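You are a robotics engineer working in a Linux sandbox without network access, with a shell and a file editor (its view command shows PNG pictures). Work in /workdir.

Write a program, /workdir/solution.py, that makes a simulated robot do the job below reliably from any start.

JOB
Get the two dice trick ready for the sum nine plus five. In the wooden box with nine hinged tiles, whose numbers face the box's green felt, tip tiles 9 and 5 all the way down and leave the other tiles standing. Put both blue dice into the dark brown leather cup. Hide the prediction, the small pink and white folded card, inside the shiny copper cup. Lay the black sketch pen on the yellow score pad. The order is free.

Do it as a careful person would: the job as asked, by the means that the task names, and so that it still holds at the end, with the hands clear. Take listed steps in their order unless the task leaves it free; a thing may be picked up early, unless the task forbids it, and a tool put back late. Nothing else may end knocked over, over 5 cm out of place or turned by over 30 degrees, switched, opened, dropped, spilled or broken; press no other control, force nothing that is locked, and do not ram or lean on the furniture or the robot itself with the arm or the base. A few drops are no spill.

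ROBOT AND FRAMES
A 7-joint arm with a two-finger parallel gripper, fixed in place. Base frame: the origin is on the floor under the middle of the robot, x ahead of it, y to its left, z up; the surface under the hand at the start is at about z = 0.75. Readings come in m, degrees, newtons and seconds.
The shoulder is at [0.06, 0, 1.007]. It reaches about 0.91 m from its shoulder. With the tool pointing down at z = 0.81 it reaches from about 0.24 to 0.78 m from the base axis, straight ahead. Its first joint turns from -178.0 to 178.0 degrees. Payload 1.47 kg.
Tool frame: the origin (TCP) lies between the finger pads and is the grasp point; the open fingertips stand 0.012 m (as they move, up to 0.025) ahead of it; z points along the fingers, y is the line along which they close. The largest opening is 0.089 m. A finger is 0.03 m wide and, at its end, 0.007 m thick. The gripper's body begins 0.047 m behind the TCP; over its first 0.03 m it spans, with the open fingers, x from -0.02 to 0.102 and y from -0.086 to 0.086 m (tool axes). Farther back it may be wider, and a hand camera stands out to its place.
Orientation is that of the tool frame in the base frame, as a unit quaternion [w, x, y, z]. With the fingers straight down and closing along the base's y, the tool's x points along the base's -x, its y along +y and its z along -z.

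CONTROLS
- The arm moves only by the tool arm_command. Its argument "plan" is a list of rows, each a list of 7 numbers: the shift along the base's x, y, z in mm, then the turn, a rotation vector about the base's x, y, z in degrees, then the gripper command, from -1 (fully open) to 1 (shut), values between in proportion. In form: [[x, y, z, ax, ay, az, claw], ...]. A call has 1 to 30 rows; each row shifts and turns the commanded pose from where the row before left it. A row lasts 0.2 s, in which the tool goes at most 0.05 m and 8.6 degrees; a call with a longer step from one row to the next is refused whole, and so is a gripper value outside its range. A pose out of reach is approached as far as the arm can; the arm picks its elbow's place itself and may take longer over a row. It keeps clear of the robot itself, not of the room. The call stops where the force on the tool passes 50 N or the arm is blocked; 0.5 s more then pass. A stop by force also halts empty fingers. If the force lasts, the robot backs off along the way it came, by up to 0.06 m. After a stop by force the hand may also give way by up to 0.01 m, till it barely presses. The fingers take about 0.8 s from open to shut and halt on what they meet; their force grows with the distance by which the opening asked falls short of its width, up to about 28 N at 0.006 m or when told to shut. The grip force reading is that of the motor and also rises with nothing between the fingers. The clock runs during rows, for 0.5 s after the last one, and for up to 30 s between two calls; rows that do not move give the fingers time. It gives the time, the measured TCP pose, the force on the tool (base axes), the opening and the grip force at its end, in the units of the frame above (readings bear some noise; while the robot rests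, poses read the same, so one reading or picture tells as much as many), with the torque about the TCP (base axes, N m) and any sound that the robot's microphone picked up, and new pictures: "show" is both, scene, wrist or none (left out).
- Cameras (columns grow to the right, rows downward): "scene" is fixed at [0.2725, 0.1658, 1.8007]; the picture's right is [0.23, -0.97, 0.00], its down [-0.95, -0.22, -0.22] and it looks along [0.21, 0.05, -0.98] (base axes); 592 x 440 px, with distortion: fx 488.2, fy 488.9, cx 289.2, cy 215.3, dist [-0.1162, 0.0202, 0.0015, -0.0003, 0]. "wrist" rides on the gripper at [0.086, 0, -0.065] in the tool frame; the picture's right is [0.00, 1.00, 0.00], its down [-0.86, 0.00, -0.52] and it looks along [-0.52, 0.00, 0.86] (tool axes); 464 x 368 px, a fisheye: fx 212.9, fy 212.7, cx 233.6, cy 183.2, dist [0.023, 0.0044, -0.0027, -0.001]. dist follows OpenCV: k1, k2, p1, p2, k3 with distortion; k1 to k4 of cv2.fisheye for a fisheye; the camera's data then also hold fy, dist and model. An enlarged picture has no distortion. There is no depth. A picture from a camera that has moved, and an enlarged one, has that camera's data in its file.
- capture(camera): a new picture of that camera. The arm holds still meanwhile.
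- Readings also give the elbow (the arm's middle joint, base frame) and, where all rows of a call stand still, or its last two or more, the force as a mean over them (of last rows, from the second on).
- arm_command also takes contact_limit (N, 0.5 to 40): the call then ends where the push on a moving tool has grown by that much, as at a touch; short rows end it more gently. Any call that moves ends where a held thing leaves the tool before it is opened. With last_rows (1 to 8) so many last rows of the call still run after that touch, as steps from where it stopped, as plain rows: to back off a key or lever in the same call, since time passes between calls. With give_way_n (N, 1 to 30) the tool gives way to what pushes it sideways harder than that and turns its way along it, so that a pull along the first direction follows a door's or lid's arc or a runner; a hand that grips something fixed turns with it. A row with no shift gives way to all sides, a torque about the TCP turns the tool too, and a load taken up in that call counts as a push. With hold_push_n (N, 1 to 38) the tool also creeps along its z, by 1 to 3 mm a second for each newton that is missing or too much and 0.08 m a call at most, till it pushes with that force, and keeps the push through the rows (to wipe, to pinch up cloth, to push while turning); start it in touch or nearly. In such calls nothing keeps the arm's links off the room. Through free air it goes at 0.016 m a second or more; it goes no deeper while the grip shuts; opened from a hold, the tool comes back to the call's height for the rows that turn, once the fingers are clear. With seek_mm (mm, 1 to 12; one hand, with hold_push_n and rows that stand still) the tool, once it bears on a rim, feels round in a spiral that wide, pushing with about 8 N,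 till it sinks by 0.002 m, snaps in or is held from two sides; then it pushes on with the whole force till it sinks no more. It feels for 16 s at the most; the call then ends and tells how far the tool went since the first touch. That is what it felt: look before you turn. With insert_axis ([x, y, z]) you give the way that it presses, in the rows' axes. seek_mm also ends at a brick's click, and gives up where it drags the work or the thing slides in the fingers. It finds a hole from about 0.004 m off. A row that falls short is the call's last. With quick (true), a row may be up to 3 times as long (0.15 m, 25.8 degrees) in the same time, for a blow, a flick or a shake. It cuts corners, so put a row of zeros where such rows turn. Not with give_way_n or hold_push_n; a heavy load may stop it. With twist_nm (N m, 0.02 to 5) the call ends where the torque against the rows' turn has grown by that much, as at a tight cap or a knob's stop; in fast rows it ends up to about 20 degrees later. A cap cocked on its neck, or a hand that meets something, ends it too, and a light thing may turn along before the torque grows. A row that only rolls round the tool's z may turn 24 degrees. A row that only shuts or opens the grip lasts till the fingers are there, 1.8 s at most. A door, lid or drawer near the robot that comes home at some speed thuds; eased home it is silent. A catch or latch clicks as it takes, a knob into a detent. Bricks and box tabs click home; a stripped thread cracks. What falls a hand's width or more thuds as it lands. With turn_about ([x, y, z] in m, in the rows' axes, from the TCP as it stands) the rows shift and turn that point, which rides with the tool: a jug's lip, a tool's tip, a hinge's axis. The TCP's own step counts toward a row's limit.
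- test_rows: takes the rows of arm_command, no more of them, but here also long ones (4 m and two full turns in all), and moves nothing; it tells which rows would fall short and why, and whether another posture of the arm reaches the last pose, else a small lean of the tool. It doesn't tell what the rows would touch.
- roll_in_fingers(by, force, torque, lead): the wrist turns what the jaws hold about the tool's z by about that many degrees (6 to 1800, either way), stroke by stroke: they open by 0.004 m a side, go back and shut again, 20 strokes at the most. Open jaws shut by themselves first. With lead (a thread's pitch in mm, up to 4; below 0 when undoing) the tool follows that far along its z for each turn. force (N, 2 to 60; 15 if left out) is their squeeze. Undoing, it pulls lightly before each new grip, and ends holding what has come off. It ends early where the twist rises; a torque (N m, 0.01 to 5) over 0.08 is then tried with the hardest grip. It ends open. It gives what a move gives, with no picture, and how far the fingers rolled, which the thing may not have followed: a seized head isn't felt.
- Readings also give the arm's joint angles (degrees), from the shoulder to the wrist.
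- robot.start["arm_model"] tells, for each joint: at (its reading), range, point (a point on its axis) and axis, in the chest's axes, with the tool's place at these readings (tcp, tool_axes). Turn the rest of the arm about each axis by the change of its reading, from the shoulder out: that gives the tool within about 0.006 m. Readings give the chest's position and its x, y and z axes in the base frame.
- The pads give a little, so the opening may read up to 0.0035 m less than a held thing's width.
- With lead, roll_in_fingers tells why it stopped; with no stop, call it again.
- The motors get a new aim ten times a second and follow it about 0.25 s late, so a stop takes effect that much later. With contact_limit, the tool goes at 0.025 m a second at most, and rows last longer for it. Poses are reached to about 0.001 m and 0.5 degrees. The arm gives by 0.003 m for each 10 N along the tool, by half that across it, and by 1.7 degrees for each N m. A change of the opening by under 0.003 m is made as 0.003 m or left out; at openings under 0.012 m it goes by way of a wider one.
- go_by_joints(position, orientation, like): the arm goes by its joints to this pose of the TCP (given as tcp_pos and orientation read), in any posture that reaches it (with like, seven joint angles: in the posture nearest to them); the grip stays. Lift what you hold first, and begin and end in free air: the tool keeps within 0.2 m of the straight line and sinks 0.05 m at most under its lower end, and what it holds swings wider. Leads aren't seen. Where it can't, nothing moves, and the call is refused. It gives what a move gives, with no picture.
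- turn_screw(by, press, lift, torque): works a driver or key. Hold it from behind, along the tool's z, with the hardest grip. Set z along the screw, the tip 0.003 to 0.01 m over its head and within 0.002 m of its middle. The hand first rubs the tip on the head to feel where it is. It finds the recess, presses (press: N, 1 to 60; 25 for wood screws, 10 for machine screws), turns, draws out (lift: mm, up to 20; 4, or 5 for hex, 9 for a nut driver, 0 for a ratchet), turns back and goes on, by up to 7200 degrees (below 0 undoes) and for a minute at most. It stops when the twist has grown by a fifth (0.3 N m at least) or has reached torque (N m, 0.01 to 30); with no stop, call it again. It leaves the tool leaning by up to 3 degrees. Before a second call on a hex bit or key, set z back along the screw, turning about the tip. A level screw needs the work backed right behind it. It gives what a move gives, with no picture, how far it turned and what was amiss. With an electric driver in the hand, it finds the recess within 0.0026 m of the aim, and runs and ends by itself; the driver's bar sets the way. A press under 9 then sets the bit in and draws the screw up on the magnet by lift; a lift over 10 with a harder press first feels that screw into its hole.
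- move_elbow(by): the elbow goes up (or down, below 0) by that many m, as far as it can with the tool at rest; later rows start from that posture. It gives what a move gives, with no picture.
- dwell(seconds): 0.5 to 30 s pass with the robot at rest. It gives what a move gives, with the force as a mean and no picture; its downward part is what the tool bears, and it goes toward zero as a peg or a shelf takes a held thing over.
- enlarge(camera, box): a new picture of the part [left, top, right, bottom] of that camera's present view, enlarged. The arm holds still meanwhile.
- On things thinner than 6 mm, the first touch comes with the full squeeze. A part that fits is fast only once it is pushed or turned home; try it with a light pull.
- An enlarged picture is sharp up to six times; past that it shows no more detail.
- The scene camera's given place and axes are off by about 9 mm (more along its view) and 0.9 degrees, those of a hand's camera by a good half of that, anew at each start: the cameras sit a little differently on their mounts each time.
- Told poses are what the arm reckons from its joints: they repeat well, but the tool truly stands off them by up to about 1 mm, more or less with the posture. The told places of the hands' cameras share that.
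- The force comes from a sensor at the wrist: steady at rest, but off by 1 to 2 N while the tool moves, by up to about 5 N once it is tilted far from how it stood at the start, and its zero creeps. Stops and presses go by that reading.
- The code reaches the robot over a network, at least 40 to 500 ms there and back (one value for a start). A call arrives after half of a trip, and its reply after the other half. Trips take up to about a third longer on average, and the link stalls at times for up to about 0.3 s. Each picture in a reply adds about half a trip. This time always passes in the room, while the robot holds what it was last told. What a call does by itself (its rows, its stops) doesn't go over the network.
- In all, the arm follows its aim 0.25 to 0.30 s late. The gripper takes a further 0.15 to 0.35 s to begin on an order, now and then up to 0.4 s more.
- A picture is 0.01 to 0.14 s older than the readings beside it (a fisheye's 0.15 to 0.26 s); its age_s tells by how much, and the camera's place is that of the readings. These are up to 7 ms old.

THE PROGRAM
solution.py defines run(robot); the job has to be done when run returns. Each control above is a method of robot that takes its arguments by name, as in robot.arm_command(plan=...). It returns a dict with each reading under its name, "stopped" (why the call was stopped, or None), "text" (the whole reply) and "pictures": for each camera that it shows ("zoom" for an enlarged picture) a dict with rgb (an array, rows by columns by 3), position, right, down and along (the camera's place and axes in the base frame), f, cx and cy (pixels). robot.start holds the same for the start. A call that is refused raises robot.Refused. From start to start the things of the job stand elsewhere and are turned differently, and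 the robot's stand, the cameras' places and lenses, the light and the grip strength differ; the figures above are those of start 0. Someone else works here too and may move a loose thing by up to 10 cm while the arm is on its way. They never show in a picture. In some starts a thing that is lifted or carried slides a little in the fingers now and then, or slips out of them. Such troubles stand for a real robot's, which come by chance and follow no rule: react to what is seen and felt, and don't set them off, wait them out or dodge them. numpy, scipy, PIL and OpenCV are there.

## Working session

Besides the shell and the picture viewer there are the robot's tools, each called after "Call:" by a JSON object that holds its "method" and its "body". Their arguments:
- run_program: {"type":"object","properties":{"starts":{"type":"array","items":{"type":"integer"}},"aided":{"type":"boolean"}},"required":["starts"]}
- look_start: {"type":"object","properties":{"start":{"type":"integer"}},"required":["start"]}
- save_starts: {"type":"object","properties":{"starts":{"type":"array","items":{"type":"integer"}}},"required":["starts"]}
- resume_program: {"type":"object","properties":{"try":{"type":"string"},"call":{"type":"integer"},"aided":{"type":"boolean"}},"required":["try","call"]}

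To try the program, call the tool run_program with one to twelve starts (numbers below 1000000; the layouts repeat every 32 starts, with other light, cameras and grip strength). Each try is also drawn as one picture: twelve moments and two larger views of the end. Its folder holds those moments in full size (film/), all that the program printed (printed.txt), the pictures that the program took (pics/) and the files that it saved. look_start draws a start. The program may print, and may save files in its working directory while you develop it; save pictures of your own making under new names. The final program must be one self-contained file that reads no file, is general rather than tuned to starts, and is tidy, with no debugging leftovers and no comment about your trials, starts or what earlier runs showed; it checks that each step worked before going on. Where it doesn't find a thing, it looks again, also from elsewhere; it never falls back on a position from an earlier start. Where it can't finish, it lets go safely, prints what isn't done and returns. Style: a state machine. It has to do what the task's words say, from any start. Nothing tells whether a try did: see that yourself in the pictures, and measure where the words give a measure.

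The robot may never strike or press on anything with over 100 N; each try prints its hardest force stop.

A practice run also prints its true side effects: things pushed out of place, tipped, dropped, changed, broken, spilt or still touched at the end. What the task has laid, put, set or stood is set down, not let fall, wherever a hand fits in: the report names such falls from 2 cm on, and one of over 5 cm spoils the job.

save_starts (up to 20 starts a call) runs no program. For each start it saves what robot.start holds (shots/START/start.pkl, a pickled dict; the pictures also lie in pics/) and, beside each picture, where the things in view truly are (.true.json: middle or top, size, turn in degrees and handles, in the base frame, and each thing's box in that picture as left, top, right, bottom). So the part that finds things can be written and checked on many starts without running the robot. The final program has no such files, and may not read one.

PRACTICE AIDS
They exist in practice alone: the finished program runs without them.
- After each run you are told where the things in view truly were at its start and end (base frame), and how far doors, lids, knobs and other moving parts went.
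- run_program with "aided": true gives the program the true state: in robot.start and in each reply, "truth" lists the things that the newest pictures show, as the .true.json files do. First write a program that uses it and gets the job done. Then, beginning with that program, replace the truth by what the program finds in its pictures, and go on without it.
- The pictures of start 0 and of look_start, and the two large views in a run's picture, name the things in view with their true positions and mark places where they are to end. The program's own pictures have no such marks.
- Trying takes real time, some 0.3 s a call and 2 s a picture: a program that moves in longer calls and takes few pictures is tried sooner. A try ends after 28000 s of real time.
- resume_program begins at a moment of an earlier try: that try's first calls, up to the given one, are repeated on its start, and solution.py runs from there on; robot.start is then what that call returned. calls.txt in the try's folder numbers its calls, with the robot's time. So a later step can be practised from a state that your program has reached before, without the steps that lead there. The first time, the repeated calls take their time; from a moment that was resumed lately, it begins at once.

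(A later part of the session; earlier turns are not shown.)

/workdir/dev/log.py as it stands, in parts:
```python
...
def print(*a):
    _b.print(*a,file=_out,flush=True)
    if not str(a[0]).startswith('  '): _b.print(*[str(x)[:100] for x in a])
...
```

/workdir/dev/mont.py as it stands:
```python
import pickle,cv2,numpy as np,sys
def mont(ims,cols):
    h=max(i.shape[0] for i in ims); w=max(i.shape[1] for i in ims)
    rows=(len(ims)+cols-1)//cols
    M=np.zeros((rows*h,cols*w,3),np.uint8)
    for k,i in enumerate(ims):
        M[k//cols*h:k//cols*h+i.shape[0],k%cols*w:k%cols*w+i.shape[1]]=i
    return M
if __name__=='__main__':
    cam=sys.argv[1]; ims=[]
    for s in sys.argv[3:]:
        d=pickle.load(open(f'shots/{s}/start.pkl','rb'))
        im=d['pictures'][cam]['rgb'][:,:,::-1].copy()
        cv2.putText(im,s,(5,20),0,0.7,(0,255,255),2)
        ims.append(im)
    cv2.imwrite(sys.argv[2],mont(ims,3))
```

Call:
{"method": "run_program", "body": {"starts": [219,1058,1096,1004,1073,1059]}}

```text
start 219: the program ran to its end; ended at 350 s after 206 calls; force stops 0; side effects: none; picture: runs/029_start219/film.png
truly, at the start (base frame, m): number nine tile middle [0.491, 0.446, 0.789], turned to -0.0 degrees (shut 0.0, open 118.0); number five tile middle [0.575, 0.363, 0.789], turned to -0.0 degrees (shut 0.0, open 118.0); blue die middle [0.258, 0.295, 0.759], turned 93.0 degrees; dice cup middle [0.4, 0.4, 0.794], turned 120.0 degrees; blue die middle [0.379, 0.206, 0.759], turned -91.0 degrees; folded card middle [0.596, 0.017, 0.75], turned -97.0 degrees; conjuring cup middle [0.465, 0.685, 0.79], turned 4.0 degrees; black sketch pen middle [0.305, 0.324, 0.755], turned -40.0 degrees; score pad middle [0.843, 0.052, 0.754],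 turned -79.0 degrees; folded card leaf middle [0.588, 0.018, 0.764], turned to 0.3 degrees (shut -50.0, open 120.0)
truly, at the end (base frame, m): number nine tile middle [0.511, 0.466, 0.766], turned to 118.0 degrees (shut 0.0, open 118.0); number five tile middle [0.595, 0.382, 0.766], turned to 118.0 degrees (shut 0.0, open 118.0); blue die middle [0.39, 0.381, 0.764], turned 46.0 degrees; dice cup middle [0.4, 0.4, 0.794], turned 120.0 degrees; folded card middle [0.466, 0.682, 0.79], turned -110.0 degrees; conjuring cup middle [0.465, 0.685, 0.79], turned 4.0 degrees; black sketch pen middle [0.844, 0.064, 0.763], turned 1.0 degrees; score pad middle [0.843, 0.052, 0.754], turned -79.0 degrees; number eight tile middle [0.512, 0.425, 0.789], turned to -0.0 degrees (shut 0.0, open 118.0); number seven tile middle [0.533, 0.404, 0.789], turned to -0.0 degrees (shut 0.0, open 118.0); number six tile middle [0.554, 0.383, 0.789], turned to -0.0 degrees (shut 0.0, open 118.0); folded card leaf middle [0.459, 0.69, 0.802], turned to 1.2 degrees (shut -50.0, open 120.0); number four tile middle [0.596, 0.342, 0.789], turned to -0.0 degrees (shut 0.0, open 118.0); number tile box middle [0.622, 0.41, 0.768], turned 135.0 degrees; number three tile middle [0.616, 0.321, 0.789], turned to -0.0 degrees (shut 0.0, open 118.0); number two tile middle [0.637, 0.3, 0.789], turned to -0.0 degrees (shut 0.0, open 118.0)
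truly, parts that move: number nine tile turns from 0 (shut) to 118 (open) degrees: -0 at the start, -0 to 118 on the way, 118 at the end; number five tile turns from 0 (shut) to 118 (open) degrees: -0 at the start, -0 to 118 on the way, 118 at the end; folded card leaf turns from -50 (shut) to 120 (open) degrees: 0.3 at the start, -18.6 to 4.9 on the way, 1.2 at the end; number eight tile turns from 0 (shut) to 118 (open) degrees: -0 at the start, -0 to -0 on the way, -0 at the end; number seven tile turns from 0 (shut) to 118 (open) degrees: -0 at the start, -0 to -0 on the way, -0 at the end; number six tile turns from 0 (shut) to 118 (open) degrees: -0 at the start, -0 to -0 on the way, -0 at the end; number four tile turns from 0 (shut) to 118 (open) degrees: -0 at the start, -0 to -0 on the way, -0 at the end; number three tile turns from 0 (shut) to 118 (open) degrees: -0 at the start, -0 to -0 on the way, -0 at the end
pick: the fingers missed the card
The trick is ready.
end t 349.6

start 1058: the program ran to its end; ended at 264 s after 176 calls; force stops 0; side effects: none; picture: runs/029_start1058/film.png
truly, at the start (base frame, m): number nine tile middle [0.421, 0.517, 0.789], turned to -0.0 degrees (shut 0.0, open 118.0); number five tile middle [0.504, 0.433, 0.789], turned to -0.0 degrees (shut 0.0, open 118.0); blue die middle [0.217, 0.552, 0.759], turned 149.0 degrees; dice cup middle [0.134, 0.499, 0.794], turned 7.0 degrees; blue die middle [0.409, 0.165, 0.759], turned -92.0 degrees; folded card middle [0.3, 0.274, 0.75], turned -95.0 degrees; conjuring cup middle [0.445, 0.781, 0.79], turned 86.0 degrees; black sketch pen middle [0.234, 0.395, 0.755], turned -40.0 degrees; score pad middle [0.567, 0.119, 0.754], turned 167.0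 degrees; folded card leaf middle [0.293, 0.275, 0.764], turned to 0.3 degrees (shut -50.0, open 120.0); number one tile middle [0.587, 0.35, 0.789], turned to -0.0 degrees (shut 0.0, open 118.0); number two tile middle [0.567, 0.371, 0.789], turned to -0.0 degrees (shut 0.0, open 118.0); number three tile middle [0.546, 0.392, 0.789], turned to -0.0 degrees (shut 0.0, open 118.0); number four tile middle [0.525, 0.412, 0.789], turned to -0.0 degrees (shut 0.0, open 118.0); number six tile middle [0.483, 0.454, 0.789], turned to -0.0 degrees (shut 0.0, open 118.0); number seven tile middle [0.462, 0.475, 0.789], turned to -0.0 degrees (shut 0.0, open 118.0)
truly, at the end (base frame, m): number nine tile middle [0.44, 0.537, 0.766], turned to 118.0 degrees (shut 0.0, open 118.0); number five tile middle [0.524, 0.453, 0.766], turned to 118.0 degrees (shut 0.0, open 118.0); dice cup middle [0.134, 0.499, 0.794], turned 7.0 degrees; folded card middle [0.446, 0.781, 0.785], turned -118.0 degrees; conjuring cup middle [0.445, 0.781, 0.79], turned 86.0 degrees; black sketch pen middle [0.57, 0.121, 0.763], turned 57.0 degrees; score pad middle [0.567, 0.119, 0.754], turned 167.0 degrees; number eight tile middle [0.441, 0.496, 0.789], turned to -0.0 degrees (shut 0.0, open 118.0); number seven tile middle [0.462, 0.475, 0.789], turned to -0.0 degrees (shut 0.0, open 118.0); number six tile middle [0.483, 0.454, 0.789], turned to -0.0 degrees (shut 0.0, open 118.0); number four tile middle [0.525, 0.412, 0.789], turned to -0.0 degrees (shut 0.0, open 118.0); number three tile middle [0.546, 0.392, 0.789], turned to -0.0 degrees (shut 0.0, open 118.0); number tile box middle [0.552, 0.481, 0.768], turned 135.0 degrees; number two tile middle [0.567, 0.371, 0.789], turned to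 -0.0 degrees (shut 0.0, open 118.0); number one tile middle [0.587, 0.35, 0.789], turned to -0.0 degrees (shut 0.0, open 118.0); folded card leaf middle [0.436, 0.788, 0.791], turned to -8.6 degrees (shut -50.0, open 120.0)
truly, parts that move: number nine tile turns from 0 (shut) to 118 (open) degrees: -0 at the start, -0 to 118 on the way, 118 at the end; number five tile turns from 0 (shut) to 118 (open) degrees: -0 at the start, -0 to 118 on the way, 118 at the end; folded card leaf turns from -50 (shut) to 120 (open) degrees: 0.3 at the start, -8.6 to 2.3 on the way, -8.6 at the end; number one tile turns from 0 (shut) to 118 (open) degrees: -0 at the start, -0 to -0 on the way, -0 at the end; number two tile turns from 0 (shut) to 118 (open) degrees: -0 at the start, -0 to -0 on the way, -0 at the end; number three tile turns from 0 (shut) to 118 (open) degrees: -0 at the start, -0 to -0 on the way, -0 at the end; number four tile turns from 0 (shut) to 118 (open) degrees: -0 at the start, -0 to -0 on the way, -0 at the end; number six tile turns from 0 (shut) to 118 (open) degrees: -0 at the start, -0 to -0 on the way, -0 at the end
The trick is ready.
end t 263.4

start 1096: the program ran to its end; ended at 308 s after 200 calls; force stops 0; side effects: none; picture: runs/029_start1096/film.png
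truly, at the start (base frame, m): number nine tile middle [0.527, 0.34, 0.789], turned to -0.0 degrees (shut 0.0, open 118.0); number five tile middle [0.61, 0.257, 0.789], turned to -0.0 degrees (shut 0.0, open 118.0); blue die middle [0.509, 0.028, 0.759], turned -64.0 degrees; dice cup middle [0.391, 0.366, 0.794], turned 63.0 degrees; blue die middle [0.547, -0.058, 0.759], turned -178.0 degrees; folded card middle [0.69, -0.142, 0.75], turned -127.0 degrees; conjuring cup middle [0.496, 0.714, 0.79], turned -147.0 degrees; black sketch pen middle [0.34, 0.219, 0.755], turned -40.0 degrees; score pad middle [0.868, -0.153, 0.754], turned -110.0 degrees; pen cap middle [0.296, 0.256, 0.755], turned -40.0 degrees
truly, at the end (base frame, m): number nine tile middle [0.546, 0.36, 0.766], turned to 118.0 degrees (shut 0.0, open 118.0); number five tile middle [0.63, 0.277, 0.766], turned to 118.0 degrees (shut 0.0, open 118.0); blue die middle [0.377, 0.349, 0.764], turned -40.0 degrees; dice cup middle [0.391, 0.366, 0.794], turned 63.0 degrees; blue die middle [0.394, 0.366, 0.764], turned -133.0 degrees; folded card middle [0.5, 0.713, 0.781], turned -116.0 degrees; conjuring cup middle [0.496, 0.714, 0.79], turned -147.0 degrees; black sketch pen middle [0.871, -0.158, 0.763], turned 80.0 degrees; score pad middle [0.868, -0.153, 0.754], turned -110.0 degrees; number eight tile middle [0.547, 0.319, 0.789], turned to -0.0 degrees (shut 0.0, open 118.0); number seven tile middle [0.568, 0.298, 0.789], turned to -0.0 degrees (shut 0.0, open 118.0); number six tile middle [0.589, 0.278, 0.789], turned to -0.0 degrees (shut 0.0, open 118.0); folded card leaf middle [0.489, 0.718, 0.785], turned to -13.4 degrees (shut -50.0, open 120.0); number tile box middle [0.657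, 0.304, 0.768], turned 135.0 degrees; number four tile middle [0.631, 0.236, 0.789], turned to -0.0 degrees (shut 0.0, open 118.0); number three tile middle [0.652, 0.215, 0.789], turned to -0.0 degrees (shut 0.0, open 118.0)
truly, parts that move: number nine tile turns from 0 (shut) to 118 (open) degrees: -0 at the start, -0 to 118 on the way, 118 at the end; number five tile turns from 0 (shut) to 118 (open) degrees: -0 at the start, -0 to 118 on the way, 118 at the end; dice drawer slides from 0 (shut) to 300 (open) mm: 0 at the start, 0 to 0 on the way, 0 at the end; number eight tile turns from 0 (shut) to 118 (open) degrees: -0 at the start, -0 to -0 on the way, -0 at the end; number seven tile turns from 0 (shut) to 118 (open) degrees: -0 at the start, -0 to -0 on the way, -0 at the end; number six tile turns from 0 (shut) to 118 (open) degrees: -0 at the start, -0 to -0 on the way, -0 at the end; number four tile turns from 0 (shut) to 118 (open) degrees: -0 at the start, -0 to -0 on the way, -0 at the end; number three tile turns from 0 (shut) to 118 (open) degrees: -0 at the start, -0 to -0 on the way, -0 at the end
deliver: stopped in row 17: the held thing left the tool; the commanded pose is now the measured one
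The trick is ready.
end t 307.5

start 1004: the program ran to its end; ended at 231 s after 178 calls; force stops 0; side effects: none; picture: runs/029_start1004/film.png
truly, at the start (base frame, m): number nine tile middle [0.385, 0.481, 0.789], turned to -0.0 degrees (shut 0.0, open 118.0); number five tile middle [0.469, 0.398, 0.789], turned to -0.0 degrees (shut 0.0, open 118.0); blue die middle [0.432, 0.179, 0.759], turned 3.0 degrees; dice cup middle [0.291, 0.445, 0.794], turned -135.0 degrees; blue die middle [0.32, 0.296, 0.759], turned 101.0 degrees; folded card middle [0.488, 0.249, 0.75], turned 64.0 degrees; conjuring cup middle [0.511, 0.709, 0.79], turned -36.0 degrees; black sketch pen middle [0.199, 0.36, 0.755], turned -40.0 degrees; score pad middle [0.67, 0.096, 0.754], turned 7.0 degrees; pen cap middle [0.155, 0.397, 0.755], turned -40.0 degrees; number eight tile middle [0.406, 0.461, 0.789], turned to -0.0 degrees (shut 0.0, open 118.0); number seven tile middle [0.427, 0.44, 0.789], turned to -0.0 degrees (shut 0.0, open 118.0); number six tile middle [0.448, 0.419, 0.789], turned to -0.0 degrees (shut 0.0, open 118.0)
truly, at the end (base frame, m): number nine tile middle [0.405, 0.501, 0.766], turned to 118.0 degrees (shut 0.0, open 118.0); number five tile middle [0.488, 0.418, 0.766], turned to 118.0 degrees (shut 0.0, open 118.0); blue die middle [0.288, 0.442, 0.764], turned 63.0 degrees; dice cup middle [0.291, 0.445, 0.794], turned -135.0 degrees; blue die middle [0.281, 0.425, 0.764], turned 152.0 degrees; folded card middle [0.516, 0.712, 0.776], turned -72.0 degrees; conjuring cup middle [0.511, 0.709, 0.79], turned -36.0 degrees; black sketch pen middle [0.669, 0.093, 0.763], turned -103.0 degrees; score pad middle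 [0.67, 0.096, 0.754], turned 7.0 degrees; number eight tile middle [0.406, 0.461, 0.789], turned to -0.0 degrees (shut 0.0, open 118.0); number seven tile middle [0.427, 0.44, 0.789], turned to -0.0 degrees (shut 0.0, open 118.0); number six tile middle [0.448, 0.419, 0.789], turned to -0.0 degrees (shut 0.0, open 118.0); number four tile middle [0.49, 0.377, 0.789], turned to -0.0 degrees (shut 0.0, open 118.0); number three tile middle [0.51, 0.356, 0.789], turned to -0.0 degrees (shut 0.0, open 118.0); number tile box middle [0.516, 0.445, 0.768], turned 135.0 degrees; number two tile middle [0.531, 0.335, 0.789], turned to -0.0 degrees (shut 0.0, open 118.0)
truly, parts that move: number nine tile turns from 0 (shut) to 118 (open) degrees: -0 at the start, -0 to 118 on the way, 118 at the end; number five tile turns from 0 (shut) to 118 (open) degrees: -0 at the start, -0 to 118 on the way, 118 at the end; number eight tile turns from 0 (shut) to 118 (open) degrees: -0 at the start, -0 to -0 on the way, -0 at the end; number seven tile turns from 0 (shut) to 118 (open) degrees: -0 at the start, -0 to -0 on the way, -0 at the end; number six tile turns from 0 (shut) to 118 (open) degrees: -0 at the start, -0 to -0 on the way, -0 at the end; number four tile turns from 0 (shut) to 118 (open) degrees: -0 at the start, -0 to -0 on the way, -0 at the end; number three tile turns from 0 (shut) to 118 (open) degrees: -0 at the start, -0 to -0 on the way, -0 at the end; number two tile turns from 0 (shut) to 118 (open) degrees: -0 at the start, -0 to -0 on the way, -0 at the end
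The trick is ready.
end t 231.2

start 1073: the program ran to its end; ended at 377 s after 249 calls; force stops 0; side effects: none; picture: runs/029_start1073/film.png
truly, at the start (base frame, m): number nine tile middle [0.421, 0.446, 0.789], turned to -0.0 degrees (shut 0.0, open 118.0); number five tile middle [0.504, 0.363, 0.789], turned to -0.0 degrees (shut 0.0, open 118.0); blue die middle [0.526, 0.208, 0.759], turned 161.0 degrees; dice cup middle [0.253, 0.532, 0.794], turned -134.0 degrees; blue die middle [0.473, 0.244, 0.759], turned 13.0 degrees; folded card middle [0.515, 0.151, 0.75], turned -127.0 degrees; conjuring cup middle [0.31, 0.635, 0.79], turned 96.0 degrees; black sketch pen middle [0.234, 0.324, 0.755], turned -40.0 degrees; score pad middle [0.592, -0.049, 0.754], turned -164.0 degrees; pen cap middle [0.19, 0.362, 0.755], turned -40.0 degrees; number eight tile middle [0.441, 0.425, 0.789], turned to -0.0 degrees (shut 0.0, open 118.0); number seven tile middle [0.462, 0.404, 0.789], turned to -0.0 degrees (shut 0.0, open 118.0); number six tile middle [0.483, 0.383, 0.789], turned to -0.0 degrees (shut 0.0, open 118.0)
truly, at the end (base frame, m): number nine tile middle [0.44, 0.466, 0.766], turned to 118.0 degrees (shut 0.0, open 118.0); number five tile middle [0.524, 0.382, 0.766], turned to 118.0 degrees (shut 0.0, open 118.0); dice cup middle [0.253, 0.532, 0.794], turned -134.0 degrees; folded card middle [0.315, 0.629, 0.776], turned 101.0 degrees; conjuring cup middle [0.31, 0.635, 0.79], turned 96.0 degrees; black sketch pen middle [0.589, -0.043, 0.763], turned 126.0 degrees; score pad middle [0.592, -0.049, 0.754], turned -164.0 degrees; number eight tile middle [0.441, 0.425, 0.789], turned to -0.0 degrees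 (shut 0.0, open 118.0); number seven tile middle [0.462, 0.404, 0.789], turned to -0.0 degrees (shut 0.0, open 118.0); number six tile middle [0.483, 0.383, 0.789], turned to -0.0 degrees (shut 0.0, open 118.0); number four tile middle [0.525, 0.342, 0.789], turned to -0.0 degrees (shut 0.0, open 118.0); number tile box middle [0.552, 0.41, 0.768], turned 135.0 degrees; number three tile middle [0.546, 0.321, 0.789], turned to -0.0 degrees (shut 0.0, open 118.0); number two tile middle [0.567, 0.3, 0.789], turned to -0.0 degrees (shut 0.0, open 118.0); folded card leaf middle [0.308, 0.643, 0.776], turned to 1.2 degrees (shut -50.0, open 120.0); number one tile middle [0.587, 0.279, 0.789], turned to -0.0 degrees (shut 0.0, open 118.0)
truly, parts that move: number nine tile turns from 0 (shut) to 118 (open) degrees: -0 at the start, -0 to 118 on the way, 118 at the end; number five tile turns from 0 (shut) to 118 (open) degrees: -0 at the start, -0 to 118 on the way, 118 at the end; number eight tile turns from 0 (shut) to 118 (open) degrees: -0 at the start, -0 to -0 on the way, -0 at the end; number seven tile turns from 0 (shut) to 118 (open) degrees: -0 at the start, -0 to -0 on the way, -0 at the end; number six tile turns from 0 (shut) to 118 (open) degrees: -0 at the start, -0 to -0 on the way, -0 at the end; number four tile turns from 0 (shut) to 118 (open) degrees: -0 at the start, -0 to -0 on the way, -0 at the end; number three tile turns from 0 (shut) to 118 (open) degrees: -0 at the start, -0 to -0 on the way, -0 at the end; number two tile turns from 0 (shut) to 118 (open) degrees: -0 at the start, -0 to -0 on the way, -0 at the end
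pick: the fingers missed the card
deliver: stopped in row 8: the held thing left the tool; the commanded pose is now the measured one
deliver: stopped in row 29: the held thing left the tool; the commanded pose is now the measured one
The trick is ready.
end t 376.9

start 1059: the program ran to its end; ended at 287 s after 200 calls; force stops 0; side effects: none; picture: runs/029_start1059/film.png
truly, at the start (base frame, m): number nine tile middle [0.456, 0.482, 0.789], turned to -0.0 degrees (shut 0.0, open 118.0); number five tile middle [0.539, 0.398, 0.789], turned to -0.0 degrees (shut 0.0, open 118.0); blue die middle [0.494, 0.328, 0.759], turned 28.0 degrees; dice cup middle [0.23, 0.513, 0.794], turned -88.0 degrees; blue die middle [0.536, 0.136, 0.759], turned -41.0 degrees; folded card middle [0.543, 0.207, 0.75], turned 17.0 degrees; conjuring cup middle [0.281, 0.801, 0.79], turned 131.0 degrees; black sketch pen middle [0.269, 0.36, 0.755], turned -40.0 degrees; score pad middle [0.78, -0.068, 0.754], turned 104.0 degrees
truly, at the end (base frame, m): number nine tile middle [0.476, 0.501, 0.766], turned to 118.0 degrees (shut 0.0, open 118.0); number five tile middle [0.559, 0.418, 0.766], turned to 118.0 degrees (shut 0.0, open 118.0); dice cup middle [0.23, 0.513, 0.794], turned -88.0 degrees; folded card middle [0.286, 0.812, 0.776], turned -78.0 degrees; conjuring cup middle [0.281, 0.801, 0.79], turned 131.0 degrees; black sketch pen middle [0.774, -0.07, 0.763], turned -96.0 degrees; score pad middle [0.78, -0.068, 0.754], turned 104.0 degrees; number eight tile middle [0.477, 0.461, 0.789], turned to -0.0 degrees (shut 0.0, open 118.0); number seven tile middle [0.497, 0.44, 0.789], turned to -0.0 degrees (shut 0.0, open 118.0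); number six tile middle [0.518, 0.419, 0.789], turned to -0.0 degrees (shut 0.0, open 118.0); number four tile middle [0.56, 0.377, 0.789], turned to -0.0 degrees (shut 0.0, open 118.0); number three tile middle [0.581, 0.356, 0.789], turned to -0.0 degrees (shut 0.0, open 118.0); number tile box middle [0.587, 0.446, 0.768], turned 135.0 degrees; number two tile middle [0.602, 0.336, 0.789], turned to -0.0 degrees (shut 0.0, open 118.0); number one tile middle [0.623, 0.315, 0.789], turned to -0.0 degrees (shut 0.0, open 118.0)
truly, parts that move: number nine tile turns from 0 (shut) to 118 (open) degrees: -0 at the start, -0 to 118 on the way, 118 at the end; number five tile turns from 0 (shut) to 118 (open) degrees: -0 at the start, -0 to 118 on the way, 118 at the end; number eight tile turns from 0 (shut) to 118 (open) degrees: -0 at the start, -0 to -0 on the way, -0 at the end; number seven tile turns from 0 (shut) to 118 (open) degrees: -0 at the start, -0 to -0 on the way, -0 at the end; number six tile turns from 0 (shut) to 118 (open) degrees: -0 at the start, -0 to -0 on the way, -0 at the end; number four tile turns from 0 (shut) to 118 (open) degrees: -0 at the start, -0 to -0 on the way, -0 at the end; number three tile turns from 0 (shut) to 118 (open) degrees: -0 at the start, -0 to -0 on the way, -0 at the end; number two tile turns from 0 (shut) to 118 (open) degrees: -0 at the start, -0 to -0 on the way, -0 at the end
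deliver: stopped in row 21: the held thing left the tool; the commanded pose is now the measured one
The trick is ready.
end t 287.1
```

```bash
cd /workdir; cat dev/ends.py; cd dev; python3 ends.py 029
```

```text
import pickle,sys,glob,re,cv2,numpy as np
sys.path.insert(0,'/workdir/dev')
from mont import mont
ims=[]; runs=sorted(glob.glob(f'/workdir/runs/{sys.argv[1]}*'))
for run in runs:
    L=pickle.load(open(run+'/log.pkl','rb')); T=open(run+'/dev.txt').read()
    print(run[-8:],'in',re.findall(r'inside unred (\d+)',T),'shut',re.findall(r'shut (\S+)',T),'min exam',min((float(s),n) for n,s in re.findall(r'examine ([a-z ]+) (\S+)',T)),'min conf',min((float(s),n) for n,s in re.findall(r'confirm ([a-z ]+) (\S+)',T)),'maxd',max((float(s),n) for n,s in re.findall(r'confirm ([a-z ]+) .* d(\S+)',T)),'crowd',max(map(int,re.findall(r'extra (\d+)',T))))
    for l in T.split('\n'):
        if 'noticed' in l or re.match(r'[a-z_]+:',l) or '[sound' in l or '[stop' in l and 'changed' not in l: print('     ',l[:60],l[-50:] if len(l)>110 else l[60:])
    for name in('leather cup','copper cup'):
        e=[e for e in L if e.get('fit') and e['fit'][0]==name and e['tag'].startswith('exam')][-1]
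        im=e['picture']['rgb']; h,w=im.shape[:2]; im=255*(im[h//6:5*h//6,w//6:5*w//6,::-1]/255)**0.55
        im=cv2.resize(im,(150,150),interpolation=cv2.INTER_AREA).astype(np.uint8); cv2.putText(im,run.split('start')[1],(3,12),0,0.45,(0,255,255),1); ims.append(im)
cv2.imwrite('/workdir/tmp/a.png',mont(ims,8))
tart1004 in ['400', '75', '415', '76'] shut ['0.018', '0.018', '0.0128', '0.008'] min exam (0.73, 'box') min conf (0.43, 'leather cup') maxd (3.3, 'box') crowd 0
tart1058 in ['468', '1214', '454', '1210'] shut ['0.018', '0.018', '0.0112', '0.0079'] min exam (0.72, 'box') min conf (0.37, 'copper cup') maxd (3.9, 'pen') crowd 0
tart1059 in ['532', '65', '530', '64'] shut ['0.0181', '0.0181', '0.0111', '0.0081', '0.0081'] min exam (0.0, 'pen') min conf (0.42, 'leather cup') maxd (3.1, 'box') crowd 118
        [stop] 193.9 stopped in row 21: the held thing left the to d one [0.7686, -0.066, 0.9001] [0.7, 0.0, 0.3] 0.0
        [sound] 193.9 ['heard: thud'] 
      deliver: stopped in row 21: the held thing left the tool; th e commanded pose is now the measured one
        noticed pen (0.7692,-0.0659,0.758,0d) -> (0.7258,-0.0438,0 .750,9d) view 55
tart1073 in ['516', '0', '91', '533', '106'] shut ['0.0179', '0.0179', '0.0', '0.0123', '0.0129', '0.0081', '0.0081'] min exam (-2617.0, 'card') min conf (0.44, 'leather cup') maxd (3.7, 'box') crowd 118
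      pick: the fingers missed the card 
        [stop] 189.2 stopped in row 8: the held thing left the too  one [0.2844, 0.3116, 0.9058] [0.0, 0.4, -0.4] 0.0
        [sound] 189.2 ['heard: thud'] 
      deliver: stopped in row 8: the held thing left the tool; the  commanded pose is now the measured one
        [stop] 290.0 stopped in row 29: the held thing left the to ne [0.5914, -0.0476, 0.9002] [-0.1, 0.5, -0.3] 0.0
        [sound] 290.0 ['heard: thud'] 
      deliver: stopped in row 29: the held thing left the tool; th e commanded pose is now the measured one
        noticed pen (0.5912,-0.0476,0.758,0d) -> (0.5733,-0.0277,0 .750,-44d) view 79
tart1096 in ['561', '1094', '544', '1098'] shut ['0.0179', '0.0179', '0.0122', '0.008', '0.008'] min exam (0.0, 'pen') min conf (0.41, 'leather cup') maxd (3.4, 'box') crowd 46
        [stop] 205.4 stopped in row 17: the held thing left the to one [0.8274, -0.1486, 0.8998] [-0.1, 0.0, 0.1] 0.0
        [sound] 205.4 ['heard: thud'] 
      deliver: stopped in row 17: the held thing left the tool; th e commanded pose is now the measured one
        noticed pen (0.8273,-0.1486,0.758,0d) -> (0.8448,-0.0678,0 .750,164d) view 55
start219 in ['595', '1162', '605', '1153'] shut ['0.018', '0.018', '0.0', '0.0112', '0.0079'] min exam (-0.02, 'card') min conf (0.44, 'leather cup') maxd (3.7, 'pen') crowd 0
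      pick: the fingers missed the card 
```

View /workdir/tmp/a.png

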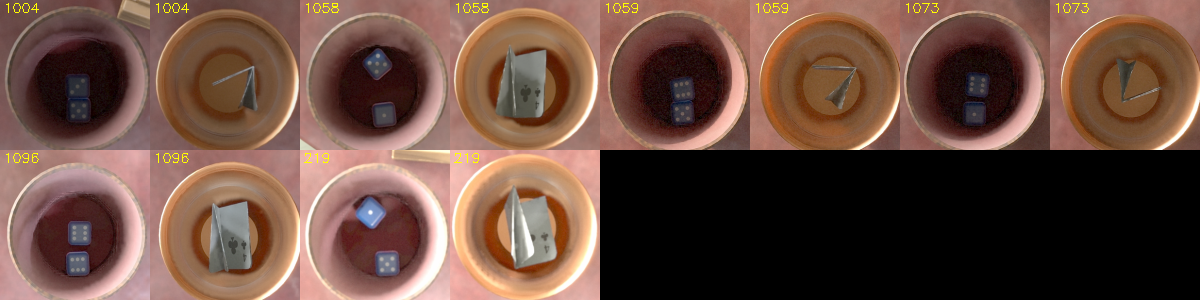

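```bash
cd /workdir; python3 - <<'E'
import glob,re,numpy as np
for run in sorted(glob.glob('runs/0[12]*_start*')):
    try: T=open(run+'/dev.txt').read().split('\n')
    except: continue
    pick=None;drop=None
    for i,l in enumerate(T):
        m=re.match(r'  aim (pick|deliver) .*\[(.*)\] roll (\S+) lean (\S+)',l)
        if m:
            p=np.array(m[2].split(),float)
            if m[1]=='pick': pick=(p,m[3],m[4]); drop=None
            else: drop=(p,m[3],m[4])
        m=re.match(r'  #\d+ t(\d+) confirm (die|card|pen)',l)
        if m: t0=int(m[1]); what=m[2]
        if 'shut' in l: op=l.split()[1]
        if '[stop]' in l and 'left the tool' in l:
            t=float(l.split()[1]); p=np.array(eval(re.findall(r'\[[-0-9., ]+\]',l)[0])); row=re.search(r'row (\d+)',l)[1]
            print(run[5:],what,op,'dt %.0f'%(t-t0),'row',row,'from pick %.2f'%np.linalg.norm((p-pick[0])[:2]),'to drop %.2f'%(np.linalg.norm((p-drop[0])[:2]) if drop else -1),'z %.3f'%p[2],'roll/lean',pick[1:],drop[1:] if drop else '')
E
grep -n -A12 -B8 "left the tool" runs/029_start1059/calls.txt | cut -c1-200 | head -40
```

```text
016_start69 pen 0.008 dt 13 row 11 from pick 0.24 to drop -1.00 z 0.910 roll/lean ('-79', '0') 
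017_start97 pen 0.0081 dt 9 row 6 from pick 0.00 to drop -1.00 z 0.900 roll/lean ('-78', '0') 
017_start99 card 0.0116 dt 8 row 6 from pick 0.00 to drop -1.00 z 0.898 roll/lean ('6', '0') 
018_start112 card 0.0133 dt 11 row 8 from pick 0.28 to drop 0.33 z 0.914 roll/lean ('50', '0') ('-1', '5')
018_start114 card 0.0118 dt 13 row 8 from pick 0.25 to drop 0.37 z 0.913 roll/lean ('75', '0') ('1', '0')
018_start117 pen 0.0081 dt 10 row 3 from pick 0.11 to drop 0.36 z 0.899 roll/lean ('64', '0') ('63', '12')
018_start117 pen 0.0081 dt 11 row 4 from pick 0.15 to drop 0.28 z 0.900 roll/lean ('60', '0') ('63', '12')
019_start119 pen 0.008 dt 9 row 4 from pick 0.00 to drop -1.00 z 0.874 roll/lean ('-79', '30') 
019_start126 pen 0.008 dt 14 row 13 from pick 0.22 to drop 0.08 z 0.899 roll/lean ('-86', '0') ('-4', '0')
021_start136 card 0.0117 dt 14 row 14 from pick 0.54 to drop 0.44 z 0.910 roll/lean ('-65', '0') ('1', '30')
022_start204 pen 0.008 dt 18 row 2 from pick 0.54 to drop 0.00 z 0.828 roll/lean ('-72', '0') ('-69', '0')
029_start1059 pen 0.0081 dt 14 row 21 from pick 0.66 to drop 0.02 z 0.900 roll/lean ('-80', '10') ('0', '10')
029_start1073 card 0.0123 dt 11 row 8 from pick 0.27 to drop 0.33 z 0.906 roll/lean ('-9', '0') ('1', '0')
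029_start1073 pen 0.0081 dt 15 row 29 from pick 0.52 to drop 0.00 z 0.900 roll/lean ('-77', '0') ('49', '0')
029_start1096 pen 0.008 dt 13 row 17 from pick 0.61 to drop 0.04 z 0.900 roll/lean ('77', '30') ('-1', '30')
```

```bash
cd /workdir; for s in 219 1073; do grep -B7 -A9 "missed" runs/029_start$s/dev.txt | cut -c1-150; echo; done
```

```text
  #32 t114 examine leather cup 0.79 (0.4019,0.3995,0.750,0d) d0.7
  inside unred 595 mm2
  #34 t119 examine copper cup 0.87 (0.4655,0.6853,0.750,0d) d3.6
  #38 t131 examine card 0.80 (0.5925,0.0155,0.750,-96d) d5.2
  aim pick cost 4 (extra 0) [0.5895 0.0181 0.7866] roll -82 lean 0 open 0.042 cpu 0.0
  #40 t142 confirm card 0.85 (0.5940,0.0159,0.750,-98d) d1.6
  shut 0.0 [-0.1, 0.0, 0.3]
pick: the fingers missed the card
  #42 t161 examine copper cup 0.88 (0.4655,0.6853,0.750,0d) d3.9
  #46 t173 examine card -0.02 (0.6137,-0.0601,0.750,14d,lie2) d78.6
  #50 t194 examine card 0.87 (0.6712,-0.0208,0.750,-96d) d4.9
  aim pick cost 4 (extra 0) [ 0.6683 -0.0182  0.7866] roll -86 lean 0 open 0.042 cpu 0.0
  #52 t206 confirm card 0.92 (0.6727,-0.0209,0.750,-96d) d1.5
  shut 0.0112 [0.2, 0.0, 2.7]
  aim deliver cost 24 (extra 0) [0.4531 0.6801 0.8574] roll 1 lean 20 open 0.02 cpu 0.1
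  #54 t223 confirm copper cup 0.67 (0.4670,0.6828,0.750,0d) d2.9
  #56 t228 confirm copper cup 0.55 (0.4675,0.6838,0.750,0d) d2.5

  #32 t100 examine leather cup 0.86 (0.2540,0.5322,0.750,0d) d0.5
  inside unred 516 mm2
  #34 t102 examine copper cup 0.90 (0.3099,0.6357,0.750,0d) d2.1
  #38 t112 examine card 0.90 (0.5137,0.1564,0.750,52d,lie1) d5.5
  aim pick cost 2 (extra 0) [0.5081 0.1579 0.7866] roll -33 lean 0 open 0.042 cpu 0.0
  #40 t123 confirm card 0.91 (0.5138,0.1556,0.750,52d,lie1) d0.7
  shut 0.0 [-0.7, 0.4, -0.3]
pick: the fingers missed the card
  #42 t139 examine copper cup 0.89 (0.3104,0.6357,0.750,0d) d2.0
  #46 t149 examine card -2617.00 (0.4840,0.2200,0.750,135d,lie2) d70.2
  #50 t167 examine card 0.90 (0.4468,0.0923,0.750,-158d) d0.0
  aim pick cost 0 (extra 0) [0.4476 0.0961 0.7866] roll -9 lean 0 open 0.042 cpu 0.0
  #52 t178 confirm card 0.93 (0.4468,0.0923,0.750,-158d) d0.0
  shut 0.0123 [-0.9, 1.0, 4.6]
  aim deliver cost 10 (extra 0) [0.3001 0.6397 0.8638] roll 1 lean 0 open 0.021 cpu 0.2
  [stop] 189.2 stopped in row 8: the held thing left the tool; the commanded pose is now the measured one [0.2844, 0.3116, 0.9058] [0.0, 0.4, -0.4] 0.
  [sound] 189.2 ['heard: thud']
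```

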